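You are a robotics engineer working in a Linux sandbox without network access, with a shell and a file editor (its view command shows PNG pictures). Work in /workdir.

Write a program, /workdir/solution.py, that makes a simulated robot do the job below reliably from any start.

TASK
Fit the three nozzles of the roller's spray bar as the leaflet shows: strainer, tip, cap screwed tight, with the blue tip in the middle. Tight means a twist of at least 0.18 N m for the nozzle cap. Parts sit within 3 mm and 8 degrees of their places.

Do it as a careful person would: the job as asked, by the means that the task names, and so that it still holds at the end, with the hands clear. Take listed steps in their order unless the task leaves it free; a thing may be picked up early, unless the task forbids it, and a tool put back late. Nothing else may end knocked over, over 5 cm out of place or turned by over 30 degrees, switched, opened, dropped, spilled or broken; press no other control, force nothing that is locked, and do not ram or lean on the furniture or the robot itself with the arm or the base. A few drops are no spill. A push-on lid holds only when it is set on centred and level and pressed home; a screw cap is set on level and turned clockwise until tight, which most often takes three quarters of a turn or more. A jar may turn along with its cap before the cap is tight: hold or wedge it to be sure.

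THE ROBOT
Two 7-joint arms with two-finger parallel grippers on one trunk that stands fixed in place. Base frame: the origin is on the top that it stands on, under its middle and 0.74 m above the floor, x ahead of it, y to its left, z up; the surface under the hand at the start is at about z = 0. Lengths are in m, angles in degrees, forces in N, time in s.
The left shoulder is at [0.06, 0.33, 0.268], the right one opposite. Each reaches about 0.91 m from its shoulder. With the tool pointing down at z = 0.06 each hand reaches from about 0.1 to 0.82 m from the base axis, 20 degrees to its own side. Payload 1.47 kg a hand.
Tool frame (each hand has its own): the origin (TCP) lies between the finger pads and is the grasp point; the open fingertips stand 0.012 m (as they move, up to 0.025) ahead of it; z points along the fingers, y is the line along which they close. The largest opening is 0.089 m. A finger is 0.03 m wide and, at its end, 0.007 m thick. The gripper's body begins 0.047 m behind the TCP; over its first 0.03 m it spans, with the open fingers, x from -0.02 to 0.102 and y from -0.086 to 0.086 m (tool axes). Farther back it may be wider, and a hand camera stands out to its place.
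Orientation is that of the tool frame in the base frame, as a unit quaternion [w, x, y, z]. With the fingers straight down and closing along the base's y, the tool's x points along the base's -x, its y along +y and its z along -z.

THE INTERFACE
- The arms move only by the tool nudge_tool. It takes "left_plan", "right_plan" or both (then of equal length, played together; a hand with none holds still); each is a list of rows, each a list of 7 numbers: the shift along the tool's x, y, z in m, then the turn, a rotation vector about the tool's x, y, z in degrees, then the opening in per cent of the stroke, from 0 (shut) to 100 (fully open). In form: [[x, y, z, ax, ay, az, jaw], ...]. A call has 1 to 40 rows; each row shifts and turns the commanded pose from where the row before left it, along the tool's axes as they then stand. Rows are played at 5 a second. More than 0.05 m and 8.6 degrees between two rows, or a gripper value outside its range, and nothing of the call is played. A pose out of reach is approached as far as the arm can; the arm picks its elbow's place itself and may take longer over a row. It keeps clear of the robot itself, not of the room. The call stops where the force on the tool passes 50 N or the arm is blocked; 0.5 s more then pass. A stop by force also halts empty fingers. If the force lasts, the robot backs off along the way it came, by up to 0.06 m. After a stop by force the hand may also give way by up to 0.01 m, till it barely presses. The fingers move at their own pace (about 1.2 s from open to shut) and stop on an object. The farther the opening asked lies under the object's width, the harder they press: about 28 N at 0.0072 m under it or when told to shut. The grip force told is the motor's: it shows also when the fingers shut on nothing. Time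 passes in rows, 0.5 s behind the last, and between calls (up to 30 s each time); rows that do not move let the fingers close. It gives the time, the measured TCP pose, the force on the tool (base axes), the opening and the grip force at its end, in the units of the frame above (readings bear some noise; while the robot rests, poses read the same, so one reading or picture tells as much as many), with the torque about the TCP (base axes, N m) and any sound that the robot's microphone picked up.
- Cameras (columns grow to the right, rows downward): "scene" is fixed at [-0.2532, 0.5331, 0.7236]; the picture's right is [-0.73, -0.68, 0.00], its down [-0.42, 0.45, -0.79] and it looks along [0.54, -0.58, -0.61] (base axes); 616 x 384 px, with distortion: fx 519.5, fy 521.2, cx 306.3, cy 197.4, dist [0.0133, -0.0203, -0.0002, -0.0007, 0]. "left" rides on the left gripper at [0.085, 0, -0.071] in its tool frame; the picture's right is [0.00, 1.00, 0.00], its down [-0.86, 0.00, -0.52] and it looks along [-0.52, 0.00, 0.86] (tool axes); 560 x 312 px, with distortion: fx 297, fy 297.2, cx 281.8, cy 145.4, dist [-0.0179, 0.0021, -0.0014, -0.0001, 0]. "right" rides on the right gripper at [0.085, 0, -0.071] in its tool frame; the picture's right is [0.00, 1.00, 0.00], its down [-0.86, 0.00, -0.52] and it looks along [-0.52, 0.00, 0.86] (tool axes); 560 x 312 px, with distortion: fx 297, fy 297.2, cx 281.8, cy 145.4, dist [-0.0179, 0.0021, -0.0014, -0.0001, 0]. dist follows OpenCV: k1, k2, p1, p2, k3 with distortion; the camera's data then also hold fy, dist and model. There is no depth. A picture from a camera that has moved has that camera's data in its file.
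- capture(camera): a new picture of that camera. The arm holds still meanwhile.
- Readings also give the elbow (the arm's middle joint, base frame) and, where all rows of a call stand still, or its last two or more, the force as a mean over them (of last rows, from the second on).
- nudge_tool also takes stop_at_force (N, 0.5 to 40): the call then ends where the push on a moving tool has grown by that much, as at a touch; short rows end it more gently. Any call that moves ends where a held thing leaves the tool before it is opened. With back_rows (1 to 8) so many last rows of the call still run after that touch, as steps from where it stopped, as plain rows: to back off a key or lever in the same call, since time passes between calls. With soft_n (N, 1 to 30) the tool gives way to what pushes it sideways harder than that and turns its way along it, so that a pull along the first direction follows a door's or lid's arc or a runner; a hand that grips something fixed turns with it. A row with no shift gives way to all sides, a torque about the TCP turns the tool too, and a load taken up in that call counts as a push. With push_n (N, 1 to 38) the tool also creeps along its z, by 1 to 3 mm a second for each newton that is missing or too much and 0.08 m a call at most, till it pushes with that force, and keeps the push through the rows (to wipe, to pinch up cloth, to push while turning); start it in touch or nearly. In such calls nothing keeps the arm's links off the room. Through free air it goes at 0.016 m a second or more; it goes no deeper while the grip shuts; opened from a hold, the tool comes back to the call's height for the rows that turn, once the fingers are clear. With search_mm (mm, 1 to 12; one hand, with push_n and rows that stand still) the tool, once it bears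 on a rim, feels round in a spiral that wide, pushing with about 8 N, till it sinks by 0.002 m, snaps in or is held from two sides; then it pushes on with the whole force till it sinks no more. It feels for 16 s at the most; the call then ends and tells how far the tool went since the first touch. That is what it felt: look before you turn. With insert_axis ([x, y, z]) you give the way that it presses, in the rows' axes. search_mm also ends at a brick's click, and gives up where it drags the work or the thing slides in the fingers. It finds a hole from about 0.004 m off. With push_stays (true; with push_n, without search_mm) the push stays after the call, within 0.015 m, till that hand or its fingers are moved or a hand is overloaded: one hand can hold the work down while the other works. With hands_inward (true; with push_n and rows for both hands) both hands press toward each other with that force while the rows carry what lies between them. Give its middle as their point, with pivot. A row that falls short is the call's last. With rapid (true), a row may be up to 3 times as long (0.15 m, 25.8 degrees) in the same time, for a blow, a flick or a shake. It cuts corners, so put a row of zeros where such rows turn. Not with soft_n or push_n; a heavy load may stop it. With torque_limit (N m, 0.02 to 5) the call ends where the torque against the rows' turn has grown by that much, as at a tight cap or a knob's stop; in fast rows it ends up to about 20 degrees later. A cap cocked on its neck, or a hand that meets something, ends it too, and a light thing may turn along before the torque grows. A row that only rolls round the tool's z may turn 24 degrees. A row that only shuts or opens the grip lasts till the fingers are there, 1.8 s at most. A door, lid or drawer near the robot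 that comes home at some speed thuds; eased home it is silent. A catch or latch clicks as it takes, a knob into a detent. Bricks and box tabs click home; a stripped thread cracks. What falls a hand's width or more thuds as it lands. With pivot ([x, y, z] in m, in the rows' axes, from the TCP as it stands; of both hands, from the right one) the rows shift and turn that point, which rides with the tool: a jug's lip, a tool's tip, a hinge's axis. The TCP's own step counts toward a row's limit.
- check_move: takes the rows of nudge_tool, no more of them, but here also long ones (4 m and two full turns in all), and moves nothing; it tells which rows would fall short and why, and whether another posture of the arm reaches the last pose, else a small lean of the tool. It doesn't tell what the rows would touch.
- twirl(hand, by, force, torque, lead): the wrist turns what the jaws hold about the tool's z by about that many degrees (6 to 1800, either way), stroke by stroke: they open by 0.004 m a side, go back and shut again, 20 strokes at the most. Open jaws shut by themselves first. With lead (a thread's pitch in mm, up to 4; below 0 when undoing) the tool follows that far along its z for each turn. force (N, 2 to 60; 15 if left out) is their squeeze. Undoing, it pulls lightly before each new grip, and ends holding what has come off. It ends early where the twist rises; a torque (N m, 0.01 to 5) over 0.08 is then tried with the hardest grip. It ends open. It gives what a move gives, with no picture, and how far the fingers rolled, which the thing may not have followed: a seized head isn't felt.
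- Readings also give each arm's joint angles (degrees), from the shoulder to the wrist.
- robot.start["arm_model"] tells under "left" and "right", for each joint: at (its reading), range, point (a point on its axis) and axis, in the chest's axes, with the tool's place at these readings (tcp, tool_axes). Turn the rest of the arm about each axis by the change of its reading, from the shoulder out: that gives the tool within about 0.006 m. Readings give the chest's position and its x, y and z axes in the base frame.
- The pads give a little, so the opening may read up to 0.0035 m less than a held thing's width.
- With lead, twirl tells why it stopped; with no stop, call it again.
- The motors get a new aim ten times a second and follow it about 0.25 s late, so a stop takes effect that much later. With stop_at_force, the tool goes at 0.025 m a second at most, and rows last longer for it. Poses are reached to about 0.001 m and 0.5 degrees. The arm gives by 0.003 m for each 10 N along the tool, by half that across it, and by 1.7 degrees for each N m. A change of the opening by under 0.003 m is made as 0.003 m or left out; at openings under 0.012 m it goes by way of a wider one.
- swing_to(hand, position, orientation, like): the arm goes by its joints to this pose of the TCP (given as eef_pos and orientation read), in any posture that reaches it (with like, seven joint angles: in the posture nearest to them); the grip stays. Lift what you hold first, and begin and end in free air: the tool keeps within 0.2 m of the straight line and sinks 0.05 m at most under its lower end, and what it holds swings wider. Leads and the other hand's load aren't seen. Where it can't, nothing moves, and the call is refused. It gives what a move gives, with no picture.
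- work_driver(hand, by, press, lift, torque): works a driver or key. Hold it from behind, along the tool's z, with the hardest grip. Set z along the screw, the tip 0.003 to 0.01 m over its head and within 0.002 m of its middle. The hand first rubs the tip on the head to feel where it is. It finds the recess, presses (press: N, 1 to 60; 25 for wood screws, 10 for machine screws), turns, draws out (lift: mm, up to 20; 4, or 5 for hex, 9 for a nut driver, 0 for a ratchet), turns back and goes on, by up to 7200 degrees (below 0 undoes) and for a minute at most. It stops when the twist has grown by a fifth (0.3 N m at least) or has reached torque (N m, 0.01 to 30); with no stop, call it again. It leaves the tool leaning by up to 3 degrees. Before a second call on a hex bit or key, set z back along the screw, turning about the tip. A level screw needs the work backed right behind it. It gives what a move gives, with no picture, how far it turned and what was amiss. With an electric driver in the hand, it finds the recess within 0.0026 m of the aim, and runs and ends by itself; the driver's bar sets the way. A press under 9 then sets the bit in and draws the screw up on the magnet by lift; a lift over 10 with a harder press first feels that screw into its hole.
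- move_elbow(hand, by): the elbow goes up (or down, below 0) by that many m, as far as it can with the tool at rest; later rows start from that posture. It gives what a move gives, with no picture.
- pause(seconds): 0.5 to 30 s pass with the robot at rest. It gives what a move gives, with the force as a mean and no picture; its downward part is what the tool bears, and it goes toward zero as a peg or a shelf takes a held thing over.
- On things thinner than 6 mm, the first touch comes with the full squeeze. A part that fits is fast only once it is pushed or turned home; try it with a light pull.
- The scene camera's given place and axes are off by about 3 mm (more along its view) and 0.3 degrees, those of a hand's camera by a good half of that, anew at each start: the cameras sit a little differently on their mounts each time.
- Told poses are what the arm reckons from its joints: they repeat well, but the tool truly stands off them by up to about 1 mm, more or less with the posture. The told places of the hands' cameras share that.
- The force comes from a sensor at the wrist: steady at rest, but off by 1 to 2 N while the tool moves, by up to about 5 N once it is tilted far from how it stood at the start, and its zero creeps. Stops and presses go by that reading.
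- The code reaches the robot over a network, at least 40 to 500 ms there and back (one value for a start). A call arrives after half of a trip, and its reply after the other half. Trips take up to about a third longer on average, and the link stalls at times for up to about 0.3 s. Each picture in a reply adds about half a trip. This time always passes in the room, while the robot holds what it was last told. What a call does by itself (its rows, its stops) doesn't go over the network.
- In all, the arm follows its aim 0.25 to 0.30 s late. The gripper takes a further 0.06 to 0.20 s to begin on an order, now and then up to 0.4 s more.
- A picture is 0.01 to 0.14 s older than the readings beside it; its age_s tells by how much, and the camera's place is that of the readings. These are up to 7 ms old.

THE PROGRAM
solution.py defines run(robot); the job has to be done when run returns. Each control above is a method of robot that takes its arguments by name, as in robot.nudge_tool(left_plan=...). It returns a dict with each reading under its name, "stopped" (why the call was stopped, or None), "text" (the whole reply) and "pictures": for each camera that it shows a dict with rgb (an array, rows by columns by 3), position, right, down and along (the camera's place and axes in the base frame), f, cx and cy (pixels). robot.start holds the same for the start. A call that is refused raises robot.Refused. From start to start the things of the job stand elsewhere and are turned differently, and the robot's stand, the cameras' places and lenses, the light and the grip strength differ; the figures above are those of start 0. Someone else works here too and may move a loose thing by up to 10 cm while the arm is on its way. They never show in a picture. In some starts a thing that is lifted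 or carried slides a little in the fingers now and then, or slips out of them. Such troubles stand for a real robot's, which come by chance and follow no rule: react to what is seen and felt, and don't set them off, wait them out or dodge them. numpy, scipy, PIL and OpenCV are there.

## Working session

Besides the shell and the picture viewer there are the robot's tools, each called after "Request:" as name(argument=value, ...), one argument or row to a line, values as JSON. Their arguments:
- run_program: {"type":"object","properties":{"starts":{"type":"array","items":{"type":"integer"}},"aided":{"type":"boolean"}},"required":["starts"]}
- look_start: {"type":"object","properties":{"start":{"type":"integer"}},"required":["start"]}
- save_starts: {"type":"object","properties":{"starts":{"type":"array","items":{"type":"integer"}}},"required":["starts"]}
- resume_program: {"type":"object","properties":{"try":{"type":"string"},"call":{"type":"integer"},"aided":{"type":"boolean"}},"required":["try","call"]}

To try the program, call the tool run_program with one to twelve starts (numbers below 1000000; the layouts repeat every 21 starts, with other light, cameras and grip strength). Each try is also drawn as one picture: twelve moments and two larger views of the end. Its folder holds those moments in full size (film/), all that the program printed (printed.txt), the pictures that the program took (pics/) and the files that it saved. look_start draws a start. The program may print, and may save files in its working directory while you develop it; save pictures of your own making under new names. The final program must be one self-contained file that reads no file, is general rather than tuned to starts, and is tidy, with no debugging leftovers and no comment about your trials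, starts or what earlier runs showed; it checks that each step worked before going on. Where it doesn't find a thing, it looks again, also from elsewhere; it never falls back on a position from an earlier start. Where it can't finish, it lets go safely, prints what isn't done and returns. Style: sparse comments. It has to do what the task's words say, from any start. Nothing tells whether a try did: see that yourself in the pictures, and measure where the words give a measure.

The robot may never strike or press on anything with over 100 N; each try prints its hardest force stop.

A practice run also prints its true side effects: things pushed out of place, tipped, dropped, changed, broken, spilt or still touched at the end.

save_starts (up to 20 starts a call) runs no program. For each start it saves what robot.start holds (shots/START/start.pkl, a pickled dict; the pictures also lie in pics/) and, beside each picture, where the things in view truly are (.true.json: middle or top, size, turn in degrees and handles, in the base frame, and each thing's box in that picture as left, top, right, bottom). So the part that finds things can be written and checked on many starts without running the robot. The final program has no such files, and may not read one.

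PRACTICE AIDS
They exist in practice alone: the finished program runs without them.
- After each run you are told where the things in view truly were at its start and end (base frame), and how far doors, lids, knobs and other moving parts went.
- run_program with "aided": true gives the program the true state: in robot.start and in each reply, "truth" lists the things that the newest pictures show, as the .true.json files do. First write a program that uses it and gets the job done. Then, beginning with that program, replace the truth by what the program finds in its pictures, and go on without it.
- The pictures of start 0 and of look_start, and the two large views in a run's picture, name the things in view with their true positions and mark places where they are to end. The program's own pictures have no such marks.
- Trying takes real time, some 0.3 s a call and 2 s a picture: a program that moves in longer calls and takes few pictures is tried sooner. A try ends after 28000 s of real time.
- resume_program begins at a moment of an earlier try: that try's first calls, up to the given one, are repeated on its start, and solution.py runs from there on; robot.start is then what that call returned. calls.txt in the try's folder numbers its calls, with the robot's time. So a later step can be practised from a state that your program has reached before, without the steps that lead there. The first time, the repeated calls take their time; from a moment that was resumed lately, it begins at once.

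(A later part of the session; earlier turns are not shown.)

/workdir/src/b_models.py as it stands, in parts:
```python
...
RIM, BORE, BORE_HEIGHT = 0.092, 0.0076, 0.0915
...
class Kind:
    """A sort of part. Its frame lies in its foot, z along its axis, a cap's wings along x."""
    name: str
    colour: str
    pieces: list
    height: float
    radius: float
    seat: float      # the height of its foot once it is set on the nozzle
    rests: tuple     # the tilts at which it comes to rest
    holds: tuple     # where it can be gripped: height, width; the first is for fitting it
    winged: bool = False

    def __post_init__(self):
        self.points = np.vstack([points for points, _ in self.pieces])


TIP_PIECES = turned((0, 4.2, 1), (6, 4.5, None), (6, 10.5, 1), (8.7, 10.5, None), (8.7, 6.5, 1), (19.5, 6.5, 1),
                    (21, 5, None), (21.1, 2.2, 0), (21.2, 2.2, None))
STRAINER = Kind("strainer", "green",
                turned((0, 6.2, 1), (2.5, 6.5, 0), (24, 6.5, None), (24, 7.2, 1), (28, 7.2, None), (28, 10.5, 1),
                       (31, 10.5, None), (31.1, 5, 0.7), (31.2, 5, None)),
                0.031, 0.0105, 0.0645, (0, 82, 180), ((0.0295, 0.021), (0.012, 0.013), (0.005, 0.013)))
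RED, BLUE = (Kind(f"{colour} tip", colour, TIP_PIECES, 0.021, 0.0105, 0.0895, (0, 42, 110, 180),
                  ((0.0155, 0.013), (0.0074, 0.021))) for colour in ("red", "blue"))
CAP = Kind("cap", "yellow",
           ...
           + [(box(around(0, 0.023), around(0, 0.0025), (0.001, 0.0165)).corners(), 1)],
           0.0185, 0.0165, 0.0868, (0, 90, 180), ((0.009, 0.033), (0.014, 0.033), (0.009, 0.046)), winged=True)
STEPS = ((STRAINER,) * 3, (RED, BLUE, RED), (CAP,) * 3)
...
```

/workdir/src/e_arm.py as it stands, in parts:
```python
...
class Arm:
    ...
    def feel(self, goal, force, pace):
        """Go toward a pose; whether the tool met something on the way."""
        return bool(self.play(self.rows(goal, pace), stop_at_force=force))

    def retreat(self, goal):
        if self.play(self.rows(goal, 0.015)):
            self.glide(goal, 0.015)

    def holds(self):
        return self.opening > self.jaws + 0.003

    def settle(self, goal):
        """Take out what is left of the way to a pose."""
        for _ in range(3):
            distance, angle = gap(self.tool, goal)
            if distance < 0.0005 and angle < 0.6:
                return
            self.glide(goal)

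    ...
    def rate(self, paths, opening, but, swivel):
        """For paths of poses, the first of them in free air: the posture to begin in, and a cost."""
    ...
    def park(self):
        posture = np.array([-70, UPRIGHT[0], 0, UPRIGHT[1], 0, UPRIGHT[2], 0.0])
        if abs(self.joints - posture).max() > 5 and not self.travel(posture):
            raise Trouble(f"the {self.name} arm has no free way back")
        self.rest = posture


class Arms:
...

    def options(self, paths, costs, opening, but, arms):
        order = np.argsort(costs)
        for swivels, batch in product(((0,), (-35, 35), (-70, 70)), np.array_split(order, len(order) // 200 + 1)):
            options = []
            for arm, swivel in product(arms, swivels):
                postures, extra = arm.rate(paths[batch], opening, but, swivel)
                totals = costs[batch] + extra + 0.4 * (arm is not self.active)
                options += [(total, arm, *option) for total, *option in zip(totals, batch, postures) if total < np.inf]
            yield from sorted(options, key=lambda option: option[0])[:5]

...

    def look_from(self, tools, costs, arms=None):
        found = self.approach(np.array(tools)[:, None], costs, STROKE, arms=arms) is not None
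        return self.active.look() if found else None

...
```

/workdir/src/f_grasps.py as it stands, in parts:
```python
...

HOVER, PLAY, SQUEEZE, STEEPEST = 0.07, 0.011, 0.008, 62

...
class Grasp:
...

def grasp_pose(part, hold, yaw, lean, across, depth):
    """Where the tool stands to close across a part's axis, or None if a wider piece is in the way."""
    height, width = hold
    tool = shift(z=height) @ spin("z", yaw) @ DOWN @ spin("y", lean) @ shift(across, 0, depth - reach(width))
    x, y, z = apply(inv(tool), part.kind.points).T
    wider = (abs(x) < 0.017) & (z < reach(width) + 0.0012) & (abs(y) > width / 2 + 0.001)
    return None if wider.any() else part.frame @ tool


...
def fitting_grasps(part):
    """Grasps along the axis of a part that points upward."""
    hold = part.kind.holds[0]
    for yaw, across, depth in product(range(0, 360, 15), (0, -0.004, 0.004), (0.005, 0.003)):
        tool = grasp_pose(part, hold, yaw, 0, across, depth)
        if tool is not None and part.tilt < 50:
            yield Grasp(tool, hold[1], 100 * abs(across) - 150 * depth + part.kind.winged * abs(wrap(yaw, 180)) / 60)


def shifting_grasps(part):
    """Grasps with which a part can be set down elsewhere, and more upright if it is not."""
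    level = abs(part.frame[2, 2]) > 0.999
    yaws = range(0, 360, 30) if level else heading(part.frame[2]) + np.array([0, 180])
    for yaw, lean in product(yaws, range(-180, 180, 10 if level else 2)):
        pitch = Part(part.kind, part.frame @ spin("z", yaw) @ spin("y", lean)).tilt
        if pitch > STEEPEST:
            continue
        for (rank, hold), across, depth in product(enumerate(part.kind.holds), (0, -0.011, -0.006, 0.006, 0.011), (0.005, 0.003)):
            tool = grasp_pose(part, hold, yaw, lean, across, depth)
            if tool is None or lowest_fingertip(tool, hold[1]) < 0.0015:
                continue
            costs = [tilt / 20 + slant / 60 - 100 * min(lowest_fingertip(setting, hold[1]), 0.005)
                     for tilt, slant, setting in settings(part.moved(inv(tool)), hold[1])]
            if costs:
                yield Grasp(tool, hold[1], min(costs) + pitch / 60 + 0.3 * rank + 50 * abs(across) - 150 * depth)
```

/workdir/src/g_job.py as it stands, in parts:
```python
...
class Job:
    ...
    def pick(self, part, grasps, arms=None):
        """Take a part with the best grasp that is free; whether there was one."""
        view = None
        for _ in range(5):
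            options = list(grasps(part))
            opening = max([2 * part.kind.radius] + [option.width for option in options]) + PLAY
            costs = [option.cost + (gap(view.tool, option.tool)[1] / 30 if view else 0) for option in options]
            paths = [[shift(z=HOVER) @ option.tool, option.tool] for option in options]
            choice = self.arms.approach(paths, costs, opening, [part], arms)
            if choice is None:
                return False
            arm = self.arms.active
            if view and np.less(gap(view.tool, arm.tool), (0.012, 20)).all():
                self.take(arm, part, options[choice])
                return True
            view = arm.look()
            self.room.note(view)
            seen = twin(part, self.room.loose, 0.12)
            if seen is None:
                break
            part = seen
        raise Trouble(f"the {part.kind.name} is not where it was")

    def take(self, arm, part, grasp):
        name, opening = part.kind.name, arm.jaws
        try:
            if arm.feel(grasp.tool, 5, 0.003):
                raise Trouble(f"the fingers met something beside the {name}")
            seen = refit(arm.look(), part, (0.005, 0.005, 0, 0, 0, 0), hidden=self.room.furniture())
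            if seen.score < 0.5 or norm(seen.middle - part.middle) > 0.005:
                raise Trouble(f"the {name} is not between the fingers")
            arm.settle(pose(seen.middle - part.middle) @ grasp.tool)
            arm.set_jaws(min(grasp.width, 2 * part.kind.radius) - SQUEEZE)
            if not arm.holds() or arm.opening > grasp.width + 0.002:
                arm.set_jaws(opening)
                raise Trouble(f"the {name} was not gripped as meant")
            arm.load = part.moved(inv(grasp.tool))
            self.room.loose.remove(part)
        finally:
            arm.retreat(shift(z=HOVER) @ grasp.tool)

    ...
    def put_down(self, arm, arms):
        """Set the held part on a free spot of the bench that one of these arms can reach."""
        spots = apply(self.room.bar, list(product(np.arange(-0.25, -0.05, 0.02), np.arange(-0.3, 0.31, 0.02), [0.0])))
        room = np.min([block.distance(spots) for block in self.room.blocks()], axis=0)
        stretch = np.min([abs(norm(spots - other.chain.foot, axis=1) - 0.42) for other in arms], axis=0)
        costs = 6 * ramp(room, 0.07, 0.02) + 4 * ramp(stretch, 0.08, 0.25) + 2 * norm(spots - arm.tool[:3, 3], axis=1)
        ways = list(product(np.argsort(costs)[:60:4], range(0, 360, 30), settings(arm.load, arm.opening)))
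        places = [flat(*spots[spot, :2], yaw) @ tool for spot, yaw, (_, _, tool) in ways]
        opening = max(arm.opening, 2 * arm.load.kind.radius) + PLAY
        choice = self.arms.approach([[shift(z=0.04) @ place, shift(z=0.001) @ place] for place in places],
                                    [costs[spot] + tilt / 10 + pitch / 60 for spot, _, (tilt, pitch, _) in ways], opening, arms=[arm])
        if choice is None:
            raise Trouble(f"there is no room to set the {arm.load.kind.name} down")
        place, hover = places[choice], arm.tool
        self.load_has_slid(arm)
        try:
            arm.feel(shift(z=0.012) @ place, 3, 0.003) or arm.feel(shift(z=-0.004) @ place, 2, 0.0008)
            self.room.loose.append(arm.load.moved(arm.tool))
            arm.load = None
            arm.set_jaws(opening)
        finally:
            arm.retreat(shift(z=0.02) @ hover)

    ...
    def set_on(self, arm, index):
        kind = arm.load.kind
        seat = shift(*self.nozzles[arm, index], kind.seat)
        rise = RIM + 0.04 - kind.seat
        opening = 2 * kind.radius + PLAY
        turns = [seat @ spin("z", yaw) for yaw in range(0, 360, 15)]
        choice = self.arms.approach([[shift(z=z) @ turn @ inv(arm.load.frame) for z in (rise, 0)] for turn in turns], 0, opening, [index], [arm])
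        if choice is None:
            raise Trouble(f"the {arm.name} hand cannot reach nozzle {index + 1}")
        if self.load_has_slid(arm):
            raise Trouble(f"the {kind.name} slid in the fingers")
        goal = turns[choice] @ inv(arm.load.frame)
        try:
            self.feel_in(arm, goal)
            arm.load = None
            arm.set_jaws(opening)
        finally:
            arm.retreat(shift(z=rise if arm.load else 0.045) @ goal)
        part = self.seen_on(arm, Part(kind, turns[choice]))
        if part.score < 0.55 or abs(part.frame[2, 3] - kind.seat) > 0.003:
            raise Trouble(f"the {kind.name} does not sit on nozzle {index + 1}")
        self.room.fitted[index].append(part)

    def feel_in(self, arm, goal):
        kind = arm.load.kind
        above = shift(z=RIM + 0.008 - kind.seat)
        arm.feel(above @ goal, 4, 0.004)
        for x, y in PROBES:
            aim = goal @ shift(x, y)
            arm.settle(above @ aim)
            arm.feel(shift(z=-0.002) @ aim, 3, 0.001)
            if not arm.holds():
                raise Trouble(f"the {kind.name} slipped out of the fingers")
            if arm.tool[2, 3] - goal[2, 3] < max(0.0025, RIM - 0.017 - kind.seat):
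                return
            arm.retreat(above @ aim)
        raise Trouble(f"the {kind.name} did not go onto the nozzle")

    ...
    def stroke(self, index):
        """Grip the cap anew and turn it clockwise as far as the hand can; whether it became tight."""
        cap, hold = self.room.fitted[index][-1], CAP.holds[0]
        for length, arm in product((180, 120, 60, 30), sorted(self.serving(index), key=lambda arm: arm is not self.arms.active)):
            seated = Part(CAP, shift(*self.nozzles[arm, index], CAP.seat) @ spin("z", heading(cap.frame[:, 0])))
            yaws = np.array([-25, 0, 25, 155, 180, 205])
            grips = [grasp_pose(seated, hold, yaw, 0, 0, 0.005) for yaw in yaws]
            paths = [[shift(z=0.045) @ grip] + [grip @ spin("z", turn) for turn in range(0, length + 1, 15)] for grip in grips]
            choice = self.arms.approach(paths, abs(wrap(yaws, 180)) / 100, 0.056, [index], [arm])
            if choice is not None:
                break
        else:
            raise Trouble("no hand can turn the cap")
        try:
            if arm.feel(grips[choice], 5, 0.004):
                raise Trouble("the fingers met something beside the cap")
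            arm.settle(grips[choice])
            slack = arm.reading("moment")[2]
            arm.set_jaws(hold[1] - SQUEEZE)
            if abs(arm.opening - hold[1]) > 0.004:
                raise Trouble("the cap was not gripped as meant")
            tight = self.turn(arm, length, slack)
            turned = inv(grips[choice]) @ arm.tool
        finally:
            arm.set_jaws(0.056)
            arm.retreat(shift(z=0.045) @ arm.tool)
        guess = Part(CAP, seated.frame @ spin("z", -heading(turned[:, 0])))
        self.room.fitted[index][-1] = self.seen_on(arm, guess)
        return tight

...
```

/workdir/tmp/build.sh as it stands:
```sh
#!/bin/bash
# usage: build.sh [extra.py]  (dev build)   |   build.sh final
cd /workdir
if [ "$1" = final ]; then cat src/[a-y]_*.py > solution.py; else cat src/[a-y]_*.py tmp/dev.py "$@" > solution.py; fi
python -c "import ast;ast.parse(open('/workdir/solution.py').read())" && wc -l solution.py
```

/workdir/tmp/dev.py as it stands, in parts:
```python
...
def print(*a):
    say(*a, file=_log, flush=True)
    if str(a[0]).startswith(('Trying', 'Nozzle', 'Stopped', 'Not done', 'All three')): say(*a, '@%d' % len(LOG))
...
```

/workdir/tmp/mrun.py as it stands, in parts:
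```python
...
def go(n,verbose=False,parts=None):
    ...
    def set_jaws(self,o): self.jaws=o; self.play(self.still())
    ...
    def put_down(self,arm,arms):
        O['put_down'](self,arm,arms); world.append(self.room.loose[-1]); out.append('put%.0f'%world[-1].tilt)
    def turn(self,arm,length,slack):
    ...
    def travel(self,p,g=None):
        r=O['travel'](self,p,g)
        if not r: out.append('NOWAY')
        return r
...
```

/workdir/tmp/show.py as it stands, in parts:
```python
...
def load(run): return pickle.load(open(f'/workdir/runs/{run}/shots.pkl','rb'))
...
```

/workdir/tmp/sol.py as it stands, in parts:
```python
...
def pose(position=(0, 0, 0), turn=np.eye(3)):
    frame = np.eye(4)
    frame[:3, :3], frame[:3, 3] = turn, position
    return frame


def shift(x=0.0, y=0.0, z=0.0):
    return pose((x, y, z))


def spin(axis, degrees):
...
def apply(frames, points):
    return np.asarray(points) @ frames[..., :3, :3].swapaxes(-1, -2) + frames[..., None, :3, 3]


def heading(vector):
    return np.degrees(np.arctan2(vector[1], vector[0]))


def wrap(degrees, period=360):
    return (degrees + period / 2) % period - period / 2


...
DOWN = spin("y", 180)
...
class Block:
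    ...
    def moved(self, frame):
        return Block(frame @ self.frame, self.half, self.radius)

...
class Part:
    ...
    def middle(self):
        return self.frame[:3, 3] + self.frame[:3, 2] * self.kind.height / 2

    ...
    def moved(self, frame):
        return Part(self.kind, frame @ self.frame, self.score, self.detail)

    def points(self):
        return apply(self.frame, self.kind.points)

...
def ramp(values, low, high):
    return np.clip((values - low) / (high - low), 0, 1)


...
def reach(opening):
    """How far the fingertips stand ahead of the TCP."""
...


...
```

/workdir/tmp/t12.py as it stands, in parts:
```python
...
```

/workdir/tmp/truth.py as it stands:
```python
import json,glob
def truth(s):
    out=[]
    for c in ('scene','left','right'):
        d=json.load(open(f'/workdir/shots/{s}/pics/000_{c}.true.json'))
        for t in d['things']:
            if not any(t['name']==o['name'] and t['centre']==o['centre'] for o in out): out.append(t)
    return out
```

```bash
cd /workdir && python - <<'E'
def sub(f,a,b):
    s=open(f).read(); assert a in s,(f,a); open(f,'w').write(s.replace(a,b,1))
f='/workdir/src/e_arm.py'
s=open(f).read(); i=s.index('    def options(self'); j=s.index('    def look_from')
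s=s[:i]+'''    def options(self, paths, costs, openings, but, arms):
        order = np.argsort(costs)
        for swivels, batch in product(((0,), (-35, 35), (-70, 70)), np.array_split(order, len(order) // 200 + 1)):
            options = []
            for arm, swivel, opening in product(arms, swivels, np.unique(openings[batch])):
                some = batch[openings[batch] == opening]
                postures, extra = arm.rate(paths[some], opening, but, swivel)
                totals = costs[some] + extra + 0.4 * (arm is not self.active)
                options += [(total, arm, *option) for total, *option in zip(totals, some, postures) if total < np.inf]
            yield from sorted(options, key=lambda option: option[0])[:5]

    def approach(self, paths, costs, openings, but=(), arms=None):
        """Bring a hand to the beginning of the best path; the index of that path, or None."""
        if not len(paths):
            return None
        paths, (costs, openings, _) = np.array(paths), np.broadcast_arrays(costs, openings, np.zeros(len(paths)))
        for _, arm, index, posture in self.options(paths, costs, openings, but, arms or self.both):
            if arm is not self.active:
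                self.active.park()
                self.active = arm
            if arm.load is None and abs(arm.jaws - openings[index]) > 0.001:
                arm.set_jaws(openings[index])
            if arm.travel(posture, paths[index, 0]):
                return index
        return None

'''+s[j:]
open(f,'w').write(s)
f='/workdir/src/b_models.py'
sub(f,"    holds: tuple     # where it can be gripped: height, width; the first is for fitting it\n","    holds: tuple     # where it is gripped to fit it: height, width\n    spares: tuple    # where else it can be gripped\n")
sub(f,"((0.0295, 0.021), (0.012, 0.013), (0.005, 0.013)))","((0.0295, 0.021),), ((0.012, 0.013), (0.005, 0.013)))")
sub(f,"((0.0155, 0.013), (0.0074, 0.021)))","((0.0155, 0.013),), ((0.0074, 0.021),))")
sub(f,"(0.009, 0.046)), winged","(0.009, 0.046)), (), winged")
sub(f,"""        self.points = np.vstack([points for points, _ in self.pieces])
""","""        self.points = np.vstack([points for points, _ in self.pieces])

    def gape(self, width):
        \"\"\"An opening that clears the part, held at this width.\"\"\"
        return round(max(width, 2 * self.radius) + 0.011, 3)
""")
f='/workdir/src/f_grasps.py'
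sub(f,"HOVER, PLAY, SQUEEZE, STEEPEST = 0.07, 0.011, 0.008, 62","SQUEEZE, STEEPEST = 0.008, 62")
sub(f,"""def grasp_pose(""",'''def above(tool, distance=0.07):
    """A pose drawn back from another, between upward and the way the fingers came."""
    back = (0, 0, 1) - tool[:3, 2]
    return pose(distance * back / norm(back)) @ tool


def grasp_pose(''')
s=open(f).read(); i=s.index('    hold = part.kind.holds[0]'); j=s.index('def shifting_grasps')
s=s[:i]+'''    ways = product(enumerate(part.kind.holds), range(0, 360, 15), (0, -0.004, 0.004, -0.008, 0.008), (0.005, 0.003))
    for (rank, hold), yaw, across, depth in ways:
        tool = grasp_pose(part, hold, yaw, 0, across, depth)
        if tool is not None and part.tilt < 50:
            skew = part.kind.winged * abs(wrap(yaw, 90))
            if hold[1] < 0.04 or abs(wrap(yaw, 180)) == 90:
                yield Grasp(tool, hold[1], 0.4 * rank + 100 * abs(across) - 150 * depth + skew / 60)


'''+s[j:]
s=s.replace('enumerate(part.kind.holds), (0, -0.011','enumerate(holds), (0, -0.011').replace("    level = abs(part.frame","    holds = part.kind.holds + part.kind.spares\n    level = abs(part.frame")
s=s.replace('''            if hold[1] < 0.04 or abs(wrap(yaw, 180)) == 90:
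                yield Grasp''','''            yield Grasp''')
s=s.replace('''    wider = (abs(x) < 0.017) & (z < reach(width) + 0.0012) & (abs(y) > width / 2 + 0.001)
    return None if wider.any() else part.frame @ tool
''','''    between_pads = (abs(x) < 0.017) & (z < reach(width) + 0.0012)
    widest = 2 * abs(y[between_pads]).max(initial=0)
    return part.frame @ tool if widest < width + 0.002 and (widest > width - 0.001 or part.tilt > 10 or not part.kind.winged) else None
''')
open(f,'w').write(s)
f='/workdir/src/g_job.py'
sub(f,"            opening = max([2 * part.kind.radius] + [option.width for option in options]) + PLAY\n","")
sub(f,"""            paths = [[shift(z=HOVER) @ option.tool, option.tool] for option in options]
            choice = self.arms.approach(paths, costs, opening, [part], arms)""","""            paths = [[above(option.tool, distance) for distance in (0.07, 0.03, 0)] for option in options]
            choice = self.arms.approach(paths, costs, [part.kind.gape(option.width) for option in options], [part], arms)""")
sub(f,"arm.retreat(shift(z=HOVER) @ grasp.tool)","arm.retreat(above(grasp.tool))")
sub(f,"opening = max(arm.opening, 2 * arm.load.kind.radius) + PLAY","opening = arm.load.kind.gape(arm.opening)")
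sub(f,"opening = 2 * kind.radius + PLAY","opening = kind.gape(arm.opening)")
sub(f,"costs = 6 * ramp(room, 0.07, 0.02) + 4 * ramp(stretch, 0.08, 0.25) + 2 * norm(spots - arm.tool[:3, 3], axis=1)","costs = 6 * ramp(room, 0.07, 0.02) + 4 * ramp(stretch, 0.08, 0.25) + 4 * ramp(norm(spots, axis=1), 0.22, 0.12)\n        costs += norm(spots - arm.tool[:3, 3], axis=1)")
sub(f,"""        above = shift(z=RIM + 0.008 - kind.seat)
        arm.feel(above @ goal, 4, 0.004)""","""        clear = shift(z=RIM + 0.008 - kind.seat)
        arm.feel(clear @ goal, 4, 0.004)""")
sub(f,"arm.settle(above @ aim)","arm.settle(clear @ aim)")
sub(f,"arm.retreat(above @ aim)","arm.retreat(clear @ aim)")
E
cd tmp; export OMP_NUM_THREADS=1 OPENBLAS_NUM_THREADS=1; python -c "import lib"; (python mrun.py 0 1 2 3 4 5 6 7 8 9 10 > o1.txt 2>&1 &  sleep 2; python mrun.py 11 12 13 14 15 16 17 18 19 20 > o2.txt 2>&1; wait); cat o1.txt o2.txt | sed 's/\[All three nozzles are fitted and tight.\]/OK/;s/ .6 .6 .6//g;s/(0)//g;s/calls.*looks//' | cut -c1-300
```

```text
0 parts 9  70 10s Rs Rs Rs Rr Rb Lr Lc Lc Lc OK
1 parts 9  134 109s Ls Ls Rs Rr Rr Lc(30) put0 Lc Lc Lc(20) put0 Lc(10) put0 Lc(10) put0 Lc(10) put0 Lc(10) put0 Lc(10) put0 Lc(10) put0 Lc(10) put0 Lc(10) put0 Lc(10) OK
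2 parts 9  160 31s Ls Ls Ls Rr(10) put0 Rr(40) put0 Lr(10) put0 Lr(10) put0 Lr(10) put0 Lr(10) put0 Lr(10) put0 Lr(10) put0 Lr(10) put0 Lr(10) put0 Lb Lr(10) put0 Lr(10) put0 Lr(10) put0 Lr(10) put0 Lr(10) put0 Lr(10) put0 Lr(10) put0 Lr(10) put0 Lr(10) put0 Lr(10) put0 Lc Lc Lc OK
3 parts 9  80 11s Ls Rs Rs(20) put0 Ls Rr Rb Rr Lc Rc Rc(10) put0 Rc OK
4 parts 9  75 12s Ls Rs Rs Rr(40) put0 Lr Lb Lr Lc Lc Lc OK
5 parts 9  75 11s Ls Ls Ls Rr Rb Lr Lc Lc(10) put0 Lc Rc OK
6 parts 9  163 40s Rs Ls Ls(30) put0 Ls(10) put0 Ls(10) put0 Ls(10) put0 Ls(10) put0 Ls(10) put0 Ls(10) put0 Ls(10) put0 Ls(10) put0 Ls(10) put0 Rr Rb Rr(20) put0 Rr Rc Lc(20) put0 Lc(10) put0 Lc(10) put0 Lc(10) put0 Lc(10) put0 Lc(10) put0 Lc(10) put0 Lc(10) put0 Lc(10) put0 Lc(10) Rc OK
7 parts 8  74 11s Rs Rs Ls Lr Lb Lc Lc Lc OK
8 parts 9  120 22s Rs Rs Rs Lr(20) put0 Lr Lb put110 Lb put110 Lb(2) put110 Lb(2) put110 Lb(2) put110 Lb(2) put110 Lb(2) put110 Lb(2) put110 Lb(2) put110 Lb(2) put110 Lr Lc Lc Lc OK
9 parts 8  79 14s Ls Ls Rs Rr Rb Lc(20) put0 Lc Lc Lc OK
10 parts 9  75 11s Ls Ls Rs Rr Rb Lr(20) put0 Lr Lc Lc Lc OK
11 parts 9  73 10s Rs Ls Ls Rr Rb Rr put0 Lr Lc Lc Lc OK
12 parts 9  85 16s Ls Ls Rs(10) put0 Rs Rr(30) put0 Lr Lb Lr Lc(30) put0 Lc Rc Rc OK
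13 parts 9  73 10s Ls Ls Ls Rr Rb Lr Rc Rc Rc put0 Lc OK
14 parts 8  119 29s Ls Ls Rs Lr Lb Lc(30) put0 Lc(10) put0 Lc(10) put0 Lc(10) put0 Lc(10) put0 Lc(10) put0 Lc(10) put0 Lc(10) put0 Lc(10) put0 Lc(10) Lc Lc OK
15 parts 9  85 28s Ls Ls Rs Rr Rb Rc Rc Rc OK
16 parts 9  70 8s Rs Rs Rs Rr Lb Lr Lc Lc Lc OK
17 parts 9  86 14s Ls(10) put0 Ls Ls Ls Rr Lb(20) put0 Lb Lr(10) put0 Lr Lc Lc Rc OK
18 parts 9  87 39s Ls Ls Rs Lr Lb Lc Rc Rc OK
19 parts 9  73 9s Rs Ls Ls Rr(10) put0 Rr Lb Rr Rc Rc Lc OK
20 parts 9  70 8s Rs Ls Ls Lr Lb Rr Rc Rc Rc OK
```

```bash
cd /workdir/tmp && python t12.py 6 1 8 15 18 2>&1 | awk '!s[$0]++' | grep -v parts | cut -c1-200 | head -50; python - <<'E'
from truth import truth
for n in (1,8,15,18): print([t for t in truth(n) if t['tilt']>5])
E
```

```text
   no fitting_grasps strainer [ 0.1   -0.231  0.016] [[-0.269  0.211  0.016]] -163 ['left', 'right']
   put [ 0.136 -0.183  0.012] [[-0.21   0.22   0.012]] -120 ['left', 'right']
   no fitting_grasps strainer [ 0.136 -0.183  0.012] [[-0.21   0.22   0.012]] -120 ['left', 'right']
   put [ 0.376 -0.254  0.012] [[-0.09   0.     0.012]] -90 ['right']
   no fitting_grasps red tip [ 0.504 -0.304  0.01 ] [[-0.035 -0.126  0.01 ]] -55 ['left', 'right']
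   put [ 0.391 -0.466  0.007] [[-0.23  -0.16   0.007]] -90 ['left', 'right']
   no fitting_grasps cap [ 0.206 -0.292  0.009] [[-0.238  0.093  0.009]] -52 ['left', 'right']
   put [ 0.136 -0.183  0.005] [[-0.21   0.22   0.005]] -30 ['left', 'right']
   no fitting_grasps cap [ 0.136 -0.183  0.005] [[-0.21   0.22   0.005]] -30 ['left', 'right']
   put [ 0.122 -0.197  0.005] [[-0.23   0.22   0.005]] -30 ['left', 'right']
   no fitting_grasps cap [ 0.122 -0.197  0.005] [[-0.23   0.22   0.005]] -30 ['left', 'right']
   no fitting_grasps blue tip [ 0.449 -0.399  0.011] [[-0.148 -0.246  0.011]] 112 ['left', 'right']
   no shifting_grasps blue tip [ 0.449 -0.399  0.011] [[-0.148 -0.246  0.011]] 112 None
   no fitting_grasps cap [ 0.11  -0.235  0.009] [[-0.272  0.11   0.009]] 166 ['left', 'right']
   put [ 0.133 -0.198  0.005] [[-0.23   0.12   0.005]] -180 ['left', 'right']
   no fitting_grasps cap [ 0.133 -0.198  0.005] [[-0.23   0.12   0.005]] -180 ['left', 'right']
   put [ 0.147 -0.184  0.005] [[-0.21   0.12   0.005]] -180 ['left', 'right']
   no fitting_grasps cap [ 0.147 -0.184  0.005] [[-0.21   0.12   0.005]] -180 ['left', 'right']
   no fitting_grasps red tip [ 0.159 -0.216  0.01 ] [[-0.171 -0.306  0.01 ]] 27 ['left', 'right']
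   put [0.22  0.03  0.007] [[-0.11  -0.06   0.007]] 30 ['left', 'right']
   no fitting_grasps blue tip [ 0.252 -0.051  0.009] [[-0.078 -0.141  0.009]] 80 ['left', 'right']
   put [0.24  0.11  0.005] [[-0.09   0.02   0.005]] 120 ['left', 'right']
   no fitting_grasps blue tip [0.24  0.11  0.005] [[-0.09   0.02   0.005]] 120 ['left', 'right']
   put [0.22  0.11  0.005] [[-0.11   0.02   0.005]] 120 ['left', 'right']
   no fitting_grasps blue tip [0.22  0.11  0.005] [[-0.11   0.02   0.005]] 120 ['left', 'right']
   no fitting_grasps red tip [ 0.172 -0.281  0.009] [[-0.158 -0.231  0.009]] -107 ['left', 'right']
   no shifting_grasps red tip [ 0.172 -0.281  0.009] [[-0.158 -0.231  0.009]] -107 None
   no fitting_grasps red tip [ 0.24  -0.367  0.011] [[-0.1   -0.317  0.011]] 11 ['left', 'right']
   no shifting_grasps red tip [ 0.24  -0.367  0.011] [[-0.1   -0.317  0.011]] 11 None
[{'name': 'blue spray tip', 'centre': [0.449, -0.399, 0.01], 'size': [0.021, 0.021, 0.021], 'yaw': 112.0, 'tilt': 42, 'foot_top_z': [-0.007, 0.028], 'box': [339, 134, 344, 141]}]
[{'name': 'blue spray tip', 'centre': [0.252, -0.051, 0.009], 'size': [0.021, 0.021, 0.021], 'yaw': -100.0, 'tilt': 110, 'foot_top_z': [-0.006, 0.024], 'box': [320, 151, 330, 160]}]
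[{'name': 'red spray tip', 'centre': [0.172, -0.281, 0.009], 'size': [0.021, 0.021, 0.021], 'yaw': 73.0, 'tilt': 110, 'foot_top_z': [-0.008, 0.026], 'box': [413, 247, 422, 257]}]
[{'name': 'red spray tip', 'centre': [0.24, -0.367, 0.01], 'size': [0.021, 0.021, 0.021], 'yaw': 11.0, 'tilt': 42, 'foot_top_z': [-0.007, 0.028], 'box': [447, 231, 455, 238]}]
```

```bash
cd /workdir && python - <<'E'
def sub(f,a,b):
    s=open(f).read(); assert a in s,(f,a); open(f,'w').write(s.replace(a,b,1))
f='/workdir/src/f_grasps.py'
s=open(f).read(); i=s.index('def grasp_pose')
s=s[:i]+'''def grasp_pose(frame, hold, yaw, lean=0, across=0.0, depth=0.005):
    """Where the tool stands to close across a frame's axis, the fingertips a depth past the hold."""
    height, width = hold
    return frame @ shift(z=height) @ spin("z", yaw) @ DOWN @ spin("y", lean) @ shift(across, 0, depth - reach(width))


def width_between_pads(part, tool, width):
    x, y, z = apply(inv(tool), part.points()).T
    return 2 * abs(y[(abs(x) < 0.017) & (z < reach(width) + 0.0012)]).max(initial=0)


def lowest_fingertip(tool, width):
    return apply(tool, list(product((-0.0155, 0.0155), (0,), (reach(width),))))[:, 2].min()


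def settings(load, width):
    """The ways to set a held part down over the origin, each with a cost that favours an upright part."""
    x, _, z = load.frame[:3, 2]
    for tilt, sign in product(load.kind.rests, (-1, 1)):
        cosine = np.cos(np.radians(tilt)) / max(np.hypot(x, z), 1e-6)
        pitch = wrap(sign * np.degrees(np.arccos(np.clip(cosine, -1, 1))) - heading((-z, -x)))
        if abs(cosine) < 1.005 and abs(pitch) <= STEEPEST and (sign > 0 or tilt % 180):
            tool = DOWN @ spin("y", pitch)
            part = load.moved(tool)
            tool = shift(*-part.middle[:2], -part.points()[:, 2].min()) @ tool
            room = lowest_fingertip(tool, width)
            if room > 0.001:
                yield tilt / 10 + abs(pitch) / 60 - 300 * min(room, 0.004), tool


def fitting_grasps(part):
    """Grasps along the axis of a part that points upward."""
    ways = product(enumerate(part.kind.holds), range(0, 360, 15), (0, -0.004, 0.004, -0.008, 0.008), (0.005, 0.003))
    for (rank, hold), yaw, across, depth in ways:
        tool = grasp_pose(part.frame, hold, yaw, 0, across, depth)
        if part.tilt < 50 and abs(width_between_pads(part, tool, hold[1]) - hold[1]) < 0.001:
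            skew = part.kind.winged * abs(wrap(yaw, 90))
            yield Grasp(tool, hold[1], 0.4 * rank + 100 * abs(across) - 150 * depth + skew / 60)


def shifting_grasps(part):
    """Grasps with which a part can be set down elsewhere, and more upright if it is not."""
    offsets = list(product((0, -0.011, -0.006, 0.006, 0.011), (0.005, 0.003)))
    level = abs(part.frame[2, 2]) > 0.999
    yaws = range(0, 360, 15) if level else heading(part.frame[2]) + np.array([0, 180])
    for yaw, lean in product(yaws, range(-180, 180, 10 if level else 2)):
        pitch = Part(part.kind, part.frame @ spin("z", yaw) @ spin("y", lean)).tilt
        for (rank, hold), (across, depth) in product(enumerate(part.kind.holds + part.kind.spares), offsets * (pitch <= STEEPEST)):
            tool = grasp_pose(part.frame, hold, yaw, lean, across, depth)
            room, width = lowest_fingertip(tool, hold[1]), width_between_pads(part, tool, hold[1])
            if room > 0.0012 and (abs(width - hold[1]) < 0.001 or part.kind.winged and not level and width < hold[1]):
                cost = min((cost for cost, _ in settings(part.moved(inv(tool)), hold[1])), default=np.inf)
                if cost < max(part.tilt / 10 - 1.5, 1.5):
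                    yield Grasp(tool, hold[1], cost + pitch / 60 + 0.3 * rank + 50 * abs(across) - 150 * depth - 300 * min(room, 0.004))
    for yaw, lean, (across, depth) in product(range(0, 360, 15), (0, -15, 15, -30, 30), offsets * (not level)):
        width = 2 * abs((part.points() - part.middle) @ spin("z", yaw)[:3, 1]).max()
        tool = grasp_pose(pose(part.middle), (0, round(width + 0.002, 3) // 0.004 * 0.004 + 0.002), yaw, lean, across, depth)
        yield Grasp(tool, round(width + 0.002, 3) // 0.004 * 0.004 + 0.002, part.tilt / 10 + abs(lean) / 60 + 20 * width + 50 * abs(across) - 150 * depth)
'''
s=s.replace('''        width = 2 * abs((part.points() - part.middle) @ spin("z", yaw)[:3, 1]).max()
        tool = grasp_pose(pose(part.middle), (0, round(width + 0.002, 3) // 0.004 * 0.004 + 0.002), yaw, lean, across, depth)
        yield Grasp(tool, round(width + 0.002, 3) // 0.004 * 0.004 + 0.002, part.tilt''','''        width = round(2 * abs((part.points() - part.middle) @ spin("z", yaw)[:3, 1]).max(), 3)
        tool = grasp_pose(pose(part.middle), (0, width), yaw, lean, across, depth)
        yield Grasp(tool, width, part.tilt''')
s=s.replace("offsets * (pitch <= STEEPEST)","offsets if pitch <= STEEPEST else ()").replace("offsets * (not level)","() if level else offsets")
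open(f,'w').write(s)
f='/workdir/src/g_job.py'
sub(f,"4 * ramp(norm(spots, axis=1), 0.22, 0.12)\n        costs += norm(spots - arm.tool[:3, 3], axis=1)","norm(spots - arm.tool[:3, 3], axis=1)\n        for foot in (np.zeros(3), arm.chain.foot, arm.other.chain.foot):\n            costs += 4 * ramp(norm(spots - foot, axis=1), 0.26, 0.14)")
sub(f,"for spot, yaw, (_, _, tool) in ways]","for spot, yaw, (_, tool) in ways]")
sub(f,"[costs[spot] + tilt / 10 + pitch / 60 for spot, _, (tilt, pitch, _) in ways]","[costs[spot] + cost for spot, _, (cost, _) in ways]")
sub(f,"grasp_pose(seated, hold, yaw, 0, 0, 0.005)","grasp_pose(seated.frame, hold, yaw)")
sub(f,"arm.set_jaws(min(grasp.width, 2 * part.kind.radius) - SQUEEZE)","arm.set_jaws(min(grasp.width, part.kind.holds[0][1] if part.tilt > 50 else 1) - SQUEEZE)")
E
cd tmp; python t12.py 1 8 15 18 2>&1 | awk '!s[$0]++' | grep -v "cap \|strainer " | cut -c1-250 | head -50
```

```text
   no fitting_grasps blue tip [ 0.449 -0.399  0.011] [[-0.148 -0.246  0.011]] 112 ['left', 'right']
   put [ 0.401 -0.438  0.007] [[-0.21  -0.24   0.007]] 97 ['left', 'right']
   put [ 0.274 -0.141  0.005] [[-0.09   0.06   0.005]] -150 ['left', 'right']
1 parts 9 calls 259 looks 80 16s Ls(0) Ls(0) Rs(0) Rr(0) Rb(0) put42 Rb(42) Rr(0) Lc(30) put0 Lc(0) l6 l6 l6 Lc(0) l6 l6 l6 Lc(0) l6 l6 l6 [All three nozzles are fitted and tight.]
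   no fitting_grasps red tip [ 0.159 -0.216  0.01 ] [[-0.171 -0.306  0.01 ]] 27 ['left', 'right']
   put [0.24  0.13  0.007] [[-0.09   0.04   0.007]] -15 ['left', 'right']
   no fitting_grasps blue tip [ 0.252 -0.051  0.009] [[-0.078 -0.141  0.009]] 80 ['left', 'right']
   put [0.24  0.05  0.005] [[-0.09  -0.04   0.005]] 95 ['left', 'right']
   no fitting_grasps blue tip [0.24  0.05  0.005] [[-0.09  -0.04   0.005]] 95 ['left', 'right']
   put [0.24  0.05  0.005] [[-0.09  -0.04   0.005]] 110 ['left', 'right']
   no fitting_grasps blue tip [0.24  0.05  0.005] [[-0.09  -0.04   0.005]] 110 ['left', 'right']
   put [0.24  0.05  0.005] [[-0.09  -0.04   0.005]] 125 ['left', 'right']
   no fitting_grasps blue tip [0.24  0.05  0.005] [[-0.09  -0.04   0.005]] 125 ['left', 'right']
   put [0.24  0.05  0.005] [[-0.09  -0.04   0.005]] 140 ['left', 'right']
   no fitting_grasps blue tip [0.24  0.05  0.005] [[-0.09  -0.04   0.005]] 140 ['left', 'right']
   put [0.24  0.05  0.005] [[-0.09  -0.04   0.005]] 155 ['left', 'right']
   no fitting_grasps blue tip [0.24  0.05  0.005] [[-0.09  -0.04   0.005]] 155 ['left', 'right']
   put [0.24  0.05  0.005] [[-0.09  -0.04   0.005]] 170 ['left', 'right']
   no fitting_grasps blue tip [0.24  0.05  0.005] [[-0.09  -0.04   0.005]] 170 ['left', 'right']
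   put [0.24  0.05  0.005] [[-0.09  -0.04   0.005]] -175 ['left', 'right']
   no fitting_grasps blue tip [0.24  0.05  0.005] [[-0.09  -0.04   0.005]] -175 ['left', 'right']
   put [0.24  0.05  0.005] [[-0.09  -0.04   0.005]] -160 ['left', 'right']
   no fitting_grasps blue tip [0.24  0.05  0.005] [[-0.09  -0.04   0.005]] -160 ['left', 'right']
   put [0.24  0.05  0.005] [[-0.09  -0.04   0.005]] -145 ['left', 'right']
   no fitting_grasps blue tip [0.24  0.05  0.005] [[-0.09  -0.04   0.005]] -145 ['left', 'right']
   put [0.24  0.05  0.005] [[-0.09  -0.04   0.005]] -130 ['left', 'right']
   no fitting_grasps red tip [ 0.172 -0.281  0.009] [[-0.158 -0.231  0.009]] -107 ['left', 'right']
   put [ 0.24  -0.11   0.005] [[-0.09  -0.06   0.005]] 13 ['left', 'right']
   no fitting_grasps red tip [ 0.24  -0.11   0.005] [[-0.09  -0.06   0.005]] 13 ['left', 'right']
15 parts 9 calls 355 looks 115 28s Ls(0) Ls(0) Rs(0) Rr(0) Rb(0) Rr(30) put110 Rr(0) put110 Rr(0) put110 Rr(0) put110 Rr(0) put110 Rr(0) put110 Rr(0) put110 Rr(0) put110 Rr(0) put110 Rr(0) put110 Rc(0) r6 r6 r6 Rc(0) r6 r6 r6 Rc(0) r6 r6 r6 [All thre
   no fitting_grasps red tip [ 0.24  -0.367  0.011] [[-0.1   -0.317  0.011]] 11 ['left', 'right']
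   put [ 0.25  -0.11   0.007] [[-0.09  -0.06   0.007]] 8 ['left', 'right']
18 parts 9 calls 280 looks 75 12s Ls(0) Ls(0) Rs(0) Rr(15) put42 Lr(0) Lb(0) Rr(42) Lc(0) l6 l6 l6 Rc(0) r6 r6 r6 Rc(0) r6 r6 r6 [All three nozzles are fitted and tight.]
```

```bash
cd /workdir/tmp && python - <<'E'
s=open('mrun.py').read()
s=s.replace("world.append(self.room.loose[-1]);","p=self.room.loose.pop(); p=p.moved(shift(z=-p.points()[:,2].min())); self.room.loose.append(p); world.append(p);")
open('mrun.py','w').write(s)
E
export OMP_NUM_THREADS=1 OPENBLAS_NUM_THREADS=1; python -c "import lib"; (python mrun.py 0 1 2 3 4 5 6 7 8 9 10 > o1.txt 2>&1 &  sleep 2; python mrun.py 11 12 13 14 15 16 17 18 19 20 > o2.txt 2>&1; wait); cat o1.txt o2.txt | sed 's/\[All three nozzles are fitted and tight.\]/OK/;s/ .6 .6 .6//g;s/(0)//g;s/calls.*looks//' | cut -c1-200; cd ..; tmp/build.sh
```

```text
0 parts 9  120 20s Rs Rs Rs Rr Rb Lr Lc [Trying again: the cap was not gripped as meant.] [Trying again: the cap was not gripped as meant.] [Trying again: the cap was not gripped as meant.] [Trying ag
1 parts 9  80 16s Ls Ls Rs Rr Rb put42 Rb(42) Rr Lc(30) put0 Lc Lc Lc OK
2 parts 9  105 24s Ls Ls Ls Rr(10) put0 Rr(30) put0 Rr Lb Lr [Trying again: the cap was not gripped as meant.] [Trying again: the cap was not gripped as meant.] [Trying again: the cap was not gripped 
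3 parts 9  80 15s Ls Rs Rs(20) put0 Rs Rr Rb Rr Lc Rc Rc(10) put0 Rc OK
4 parts 9  150 46s Ls Rs Rs Rr(30) put0 Lr Lb Lr [Trying again: the cap was not gripped as meant.] [Trying again: the cap was not gripped as meant.] [Trying again: the cap was not gripped as meant.] [
5 parts 9  75 14s Ls Ls Ls Rr Rb Lr Lc Lc(10) put0 Lc Rc OK
6 parts 9  83 18s Rs Ls Ls(20) put0 Ls Rr Rb Rr put0 Rr Rc Lc(20) put0 Rc Rc OK
7 parts 8  74 12s Rs Rs Ls Lr Lb Lc Lc Lc OK
8 parts 9  115 26s Rs Rs Rs Lr(10) put0 Lr Lb put110 Lb(6) put42 Lb(2) put0 Lb Rr Lc Lc [Trying again: the cap was not gripped as meant.] [Trying again: the cap was not gripped as meant.] [Trying agai
9 parts 8  79 15s Ls Ls Rs Rr Rb Lc(20) put0 Lc Lc Lc OK
10 parts 9  75 11s Ls Ls Rs Rr Rb Lr(10) put0 Lr Lc Lc Lc OK
11 parts 9  73 10s Rs Ls Ls Rr Rb Rr put0 Lr Lc Lc Lc OK
12 parts 9  85 19s Ls Ls Rs(10) put0 Rs Rr(30) put0 Lr Lb Lr Lc(30) put0 Lc Rc Rc OK
13 parts 9  73 12s Ls Ls Ls Rr Rb Lr Rc Rc Rc put0 Lc OK
14 parts 8  79 14s Ls Ls Rs Lr Lb Lc(20) put0 Lc Lc Lc OK
15 parts 9  85 18s Ls Ls Rs Rr Rb Rr(30) put110 Lr(6) put42 Lr put0 Lr Lc Rc Rc OK
16 parts 9  70 8s Rs Rs Rs Rr Lb Lr Lc Lc Lc OK
17 parts 9  135 33s Ls(10) put0 Ls Ls Ls Rr Lb(20) put0 Lb Lr(10) put0 Lr Lc [Trying again: the cap was not gripped as meant.] [Trying again: the cap was not gripped as meant.] [Trying again: the cap 
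18 parts 9  75 12s Ls Ls Rs Rr(15) put42 Lr Lb Rr(42) Lc Rc Rc OK
19 parts 9  73 11s Rs Ls Ls Rr(10) put0 Rr Lb Rr Rc Rc Lc OK
20 parts 9  145 22s Rs Ls Ls Lr Lb Rr [Trying again: the cap was not gripped as meant.] [Trying again: the cap was not gripped as meant.] [Trying again: the cap was not gripped as meant.] [Trying agai
1377 solution.py
```

Request:
run_program(
  starts=[0],
  aided=true,
)

```text
start 0: the program ran to its end; ended at 771 s after 456 calls; force stops 0; side effects: none; picture: runs/019_start0/film.png
truly, at the start (base frame, m): nozzle strainer middle [0.256, 0.1, 0.016], turned -150.0 degrees; red spray tip middle [0.071, -0.175, 0.011], turned -18.0 degrees; nozzle strainer middle [0.222, -0.09, 0.016], turned -124.0 degrees; blue spray tip middle [0.231, 0.029, 0.011], turned 2.0 degrees; nozzle strainer middle [0.099, 0.126, 0.016], turned -104.0 degrees; red spray tip middle [0.378, -0.306, 0.011], turned -60.0 degrees; nozzle cap middle [0.383, 0.049, 0.009], turned -75.0 degrees; nozzle cap middle [0.289, -0.013, 0.009], turned 100.0 degrees; nozzle cap middle [0.158, -0.085, 0.009], turned 57.0 degrees; spray bar leaflet middle [0.551, 0.056, 0.133], turned -93.0 degrees; hose clips box middle [0.665, 0.47, 0.045], turned -84.0 degrees
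truly, at the end (base frame, m): nozzle strainer middle [0.256, 0.1, 0.016], turned -150.0 degrees; red spray tip middle [0.071, -0.175, 0.011], turned -18.0 degrees; nozzle strainer middle [0.299, -0.07, 0.016], turned -125.0 degrees; blue spray tip middle [0.231, 0.029, 0.011], turned 2.0 degrees; nozzle strainer middle [0.099, 0.126, 0.016], turned -104.0 degrees; red spray tip middle [0.378, -0.306, 0.011], turned -60.0 degrees; nozzle cap middle [0.383, 0.049, 0.009], turned -75.0 degrees; nozzle cap middle [0.289, -0.013, 0.009], turned 100.0 degrees; nozzle cap middle [0.158, -0.085, 0.009], turned 57.0 degrees
Trying again: the strainer is not between the fingers. @19
Trying again: the strainer is not between the fingers. @23
Trying again: the strainer is not between the fingers. @26
Trying again: the strainer is not between the fingers. @29
Trying again: the strainer is not between the fingers. @32
Trying again: the strainer is not between the fingers. @35
Trying again: the strainer is not between the fingers. @38
Trying again: the strainer is not between the fingers. @41
Trying again: the strainer is not between the fingers. @44
Trying again: the strainer is not between the fingers. @47
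Nozzle 1: no strainer could be fitted. @47
Trying again: the strainer is not between the fingers. @50
Trying again: the strainer is not between the fingers. @53
Trying again: the strainer is not between the fingers. @56
Trying again: the strainer is not between the fingers. @59
Trying again: the strainer is not between the fingers. @62
Trying again: the strainer is not between the fingers. @65
Trying again: the strainer is not between the fingers. @68
Trying again: the strainer is not between the fingers. @71
Trying again: the strainer is not between the fingers. @74
Trying again: the strainer is not between the fingers. @77
Nozzle 2: no strainer could be fitted. @77
Trying again: the strainer is not between the fingers. @80
Trying again: the strainer is not between the fingers. @83
Trying again: the strainer is not between the fingers. @86
Trying again: the strainer is not between the fingers. @89
Trying again: the strainer is not between the fingers. @92
Trying again: the strainer is not between the fingers. @95
Trying again: the strainer is not between the fingers. @98
Trying again: the strainer is not between the fingers. @101
Trying again: the strainer is not between the fingers. @104
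Trying again: the strainer is not between the fingers. @107
Nozzle 3: no strainer could be fitted. @107
Not done: nozzle 1 lacks its strainer, red tip, cap; nozzle 2 lacks its strainer, blue tip, cap; nozzle 3 lacks its strainer, red tip, cap. @107
```

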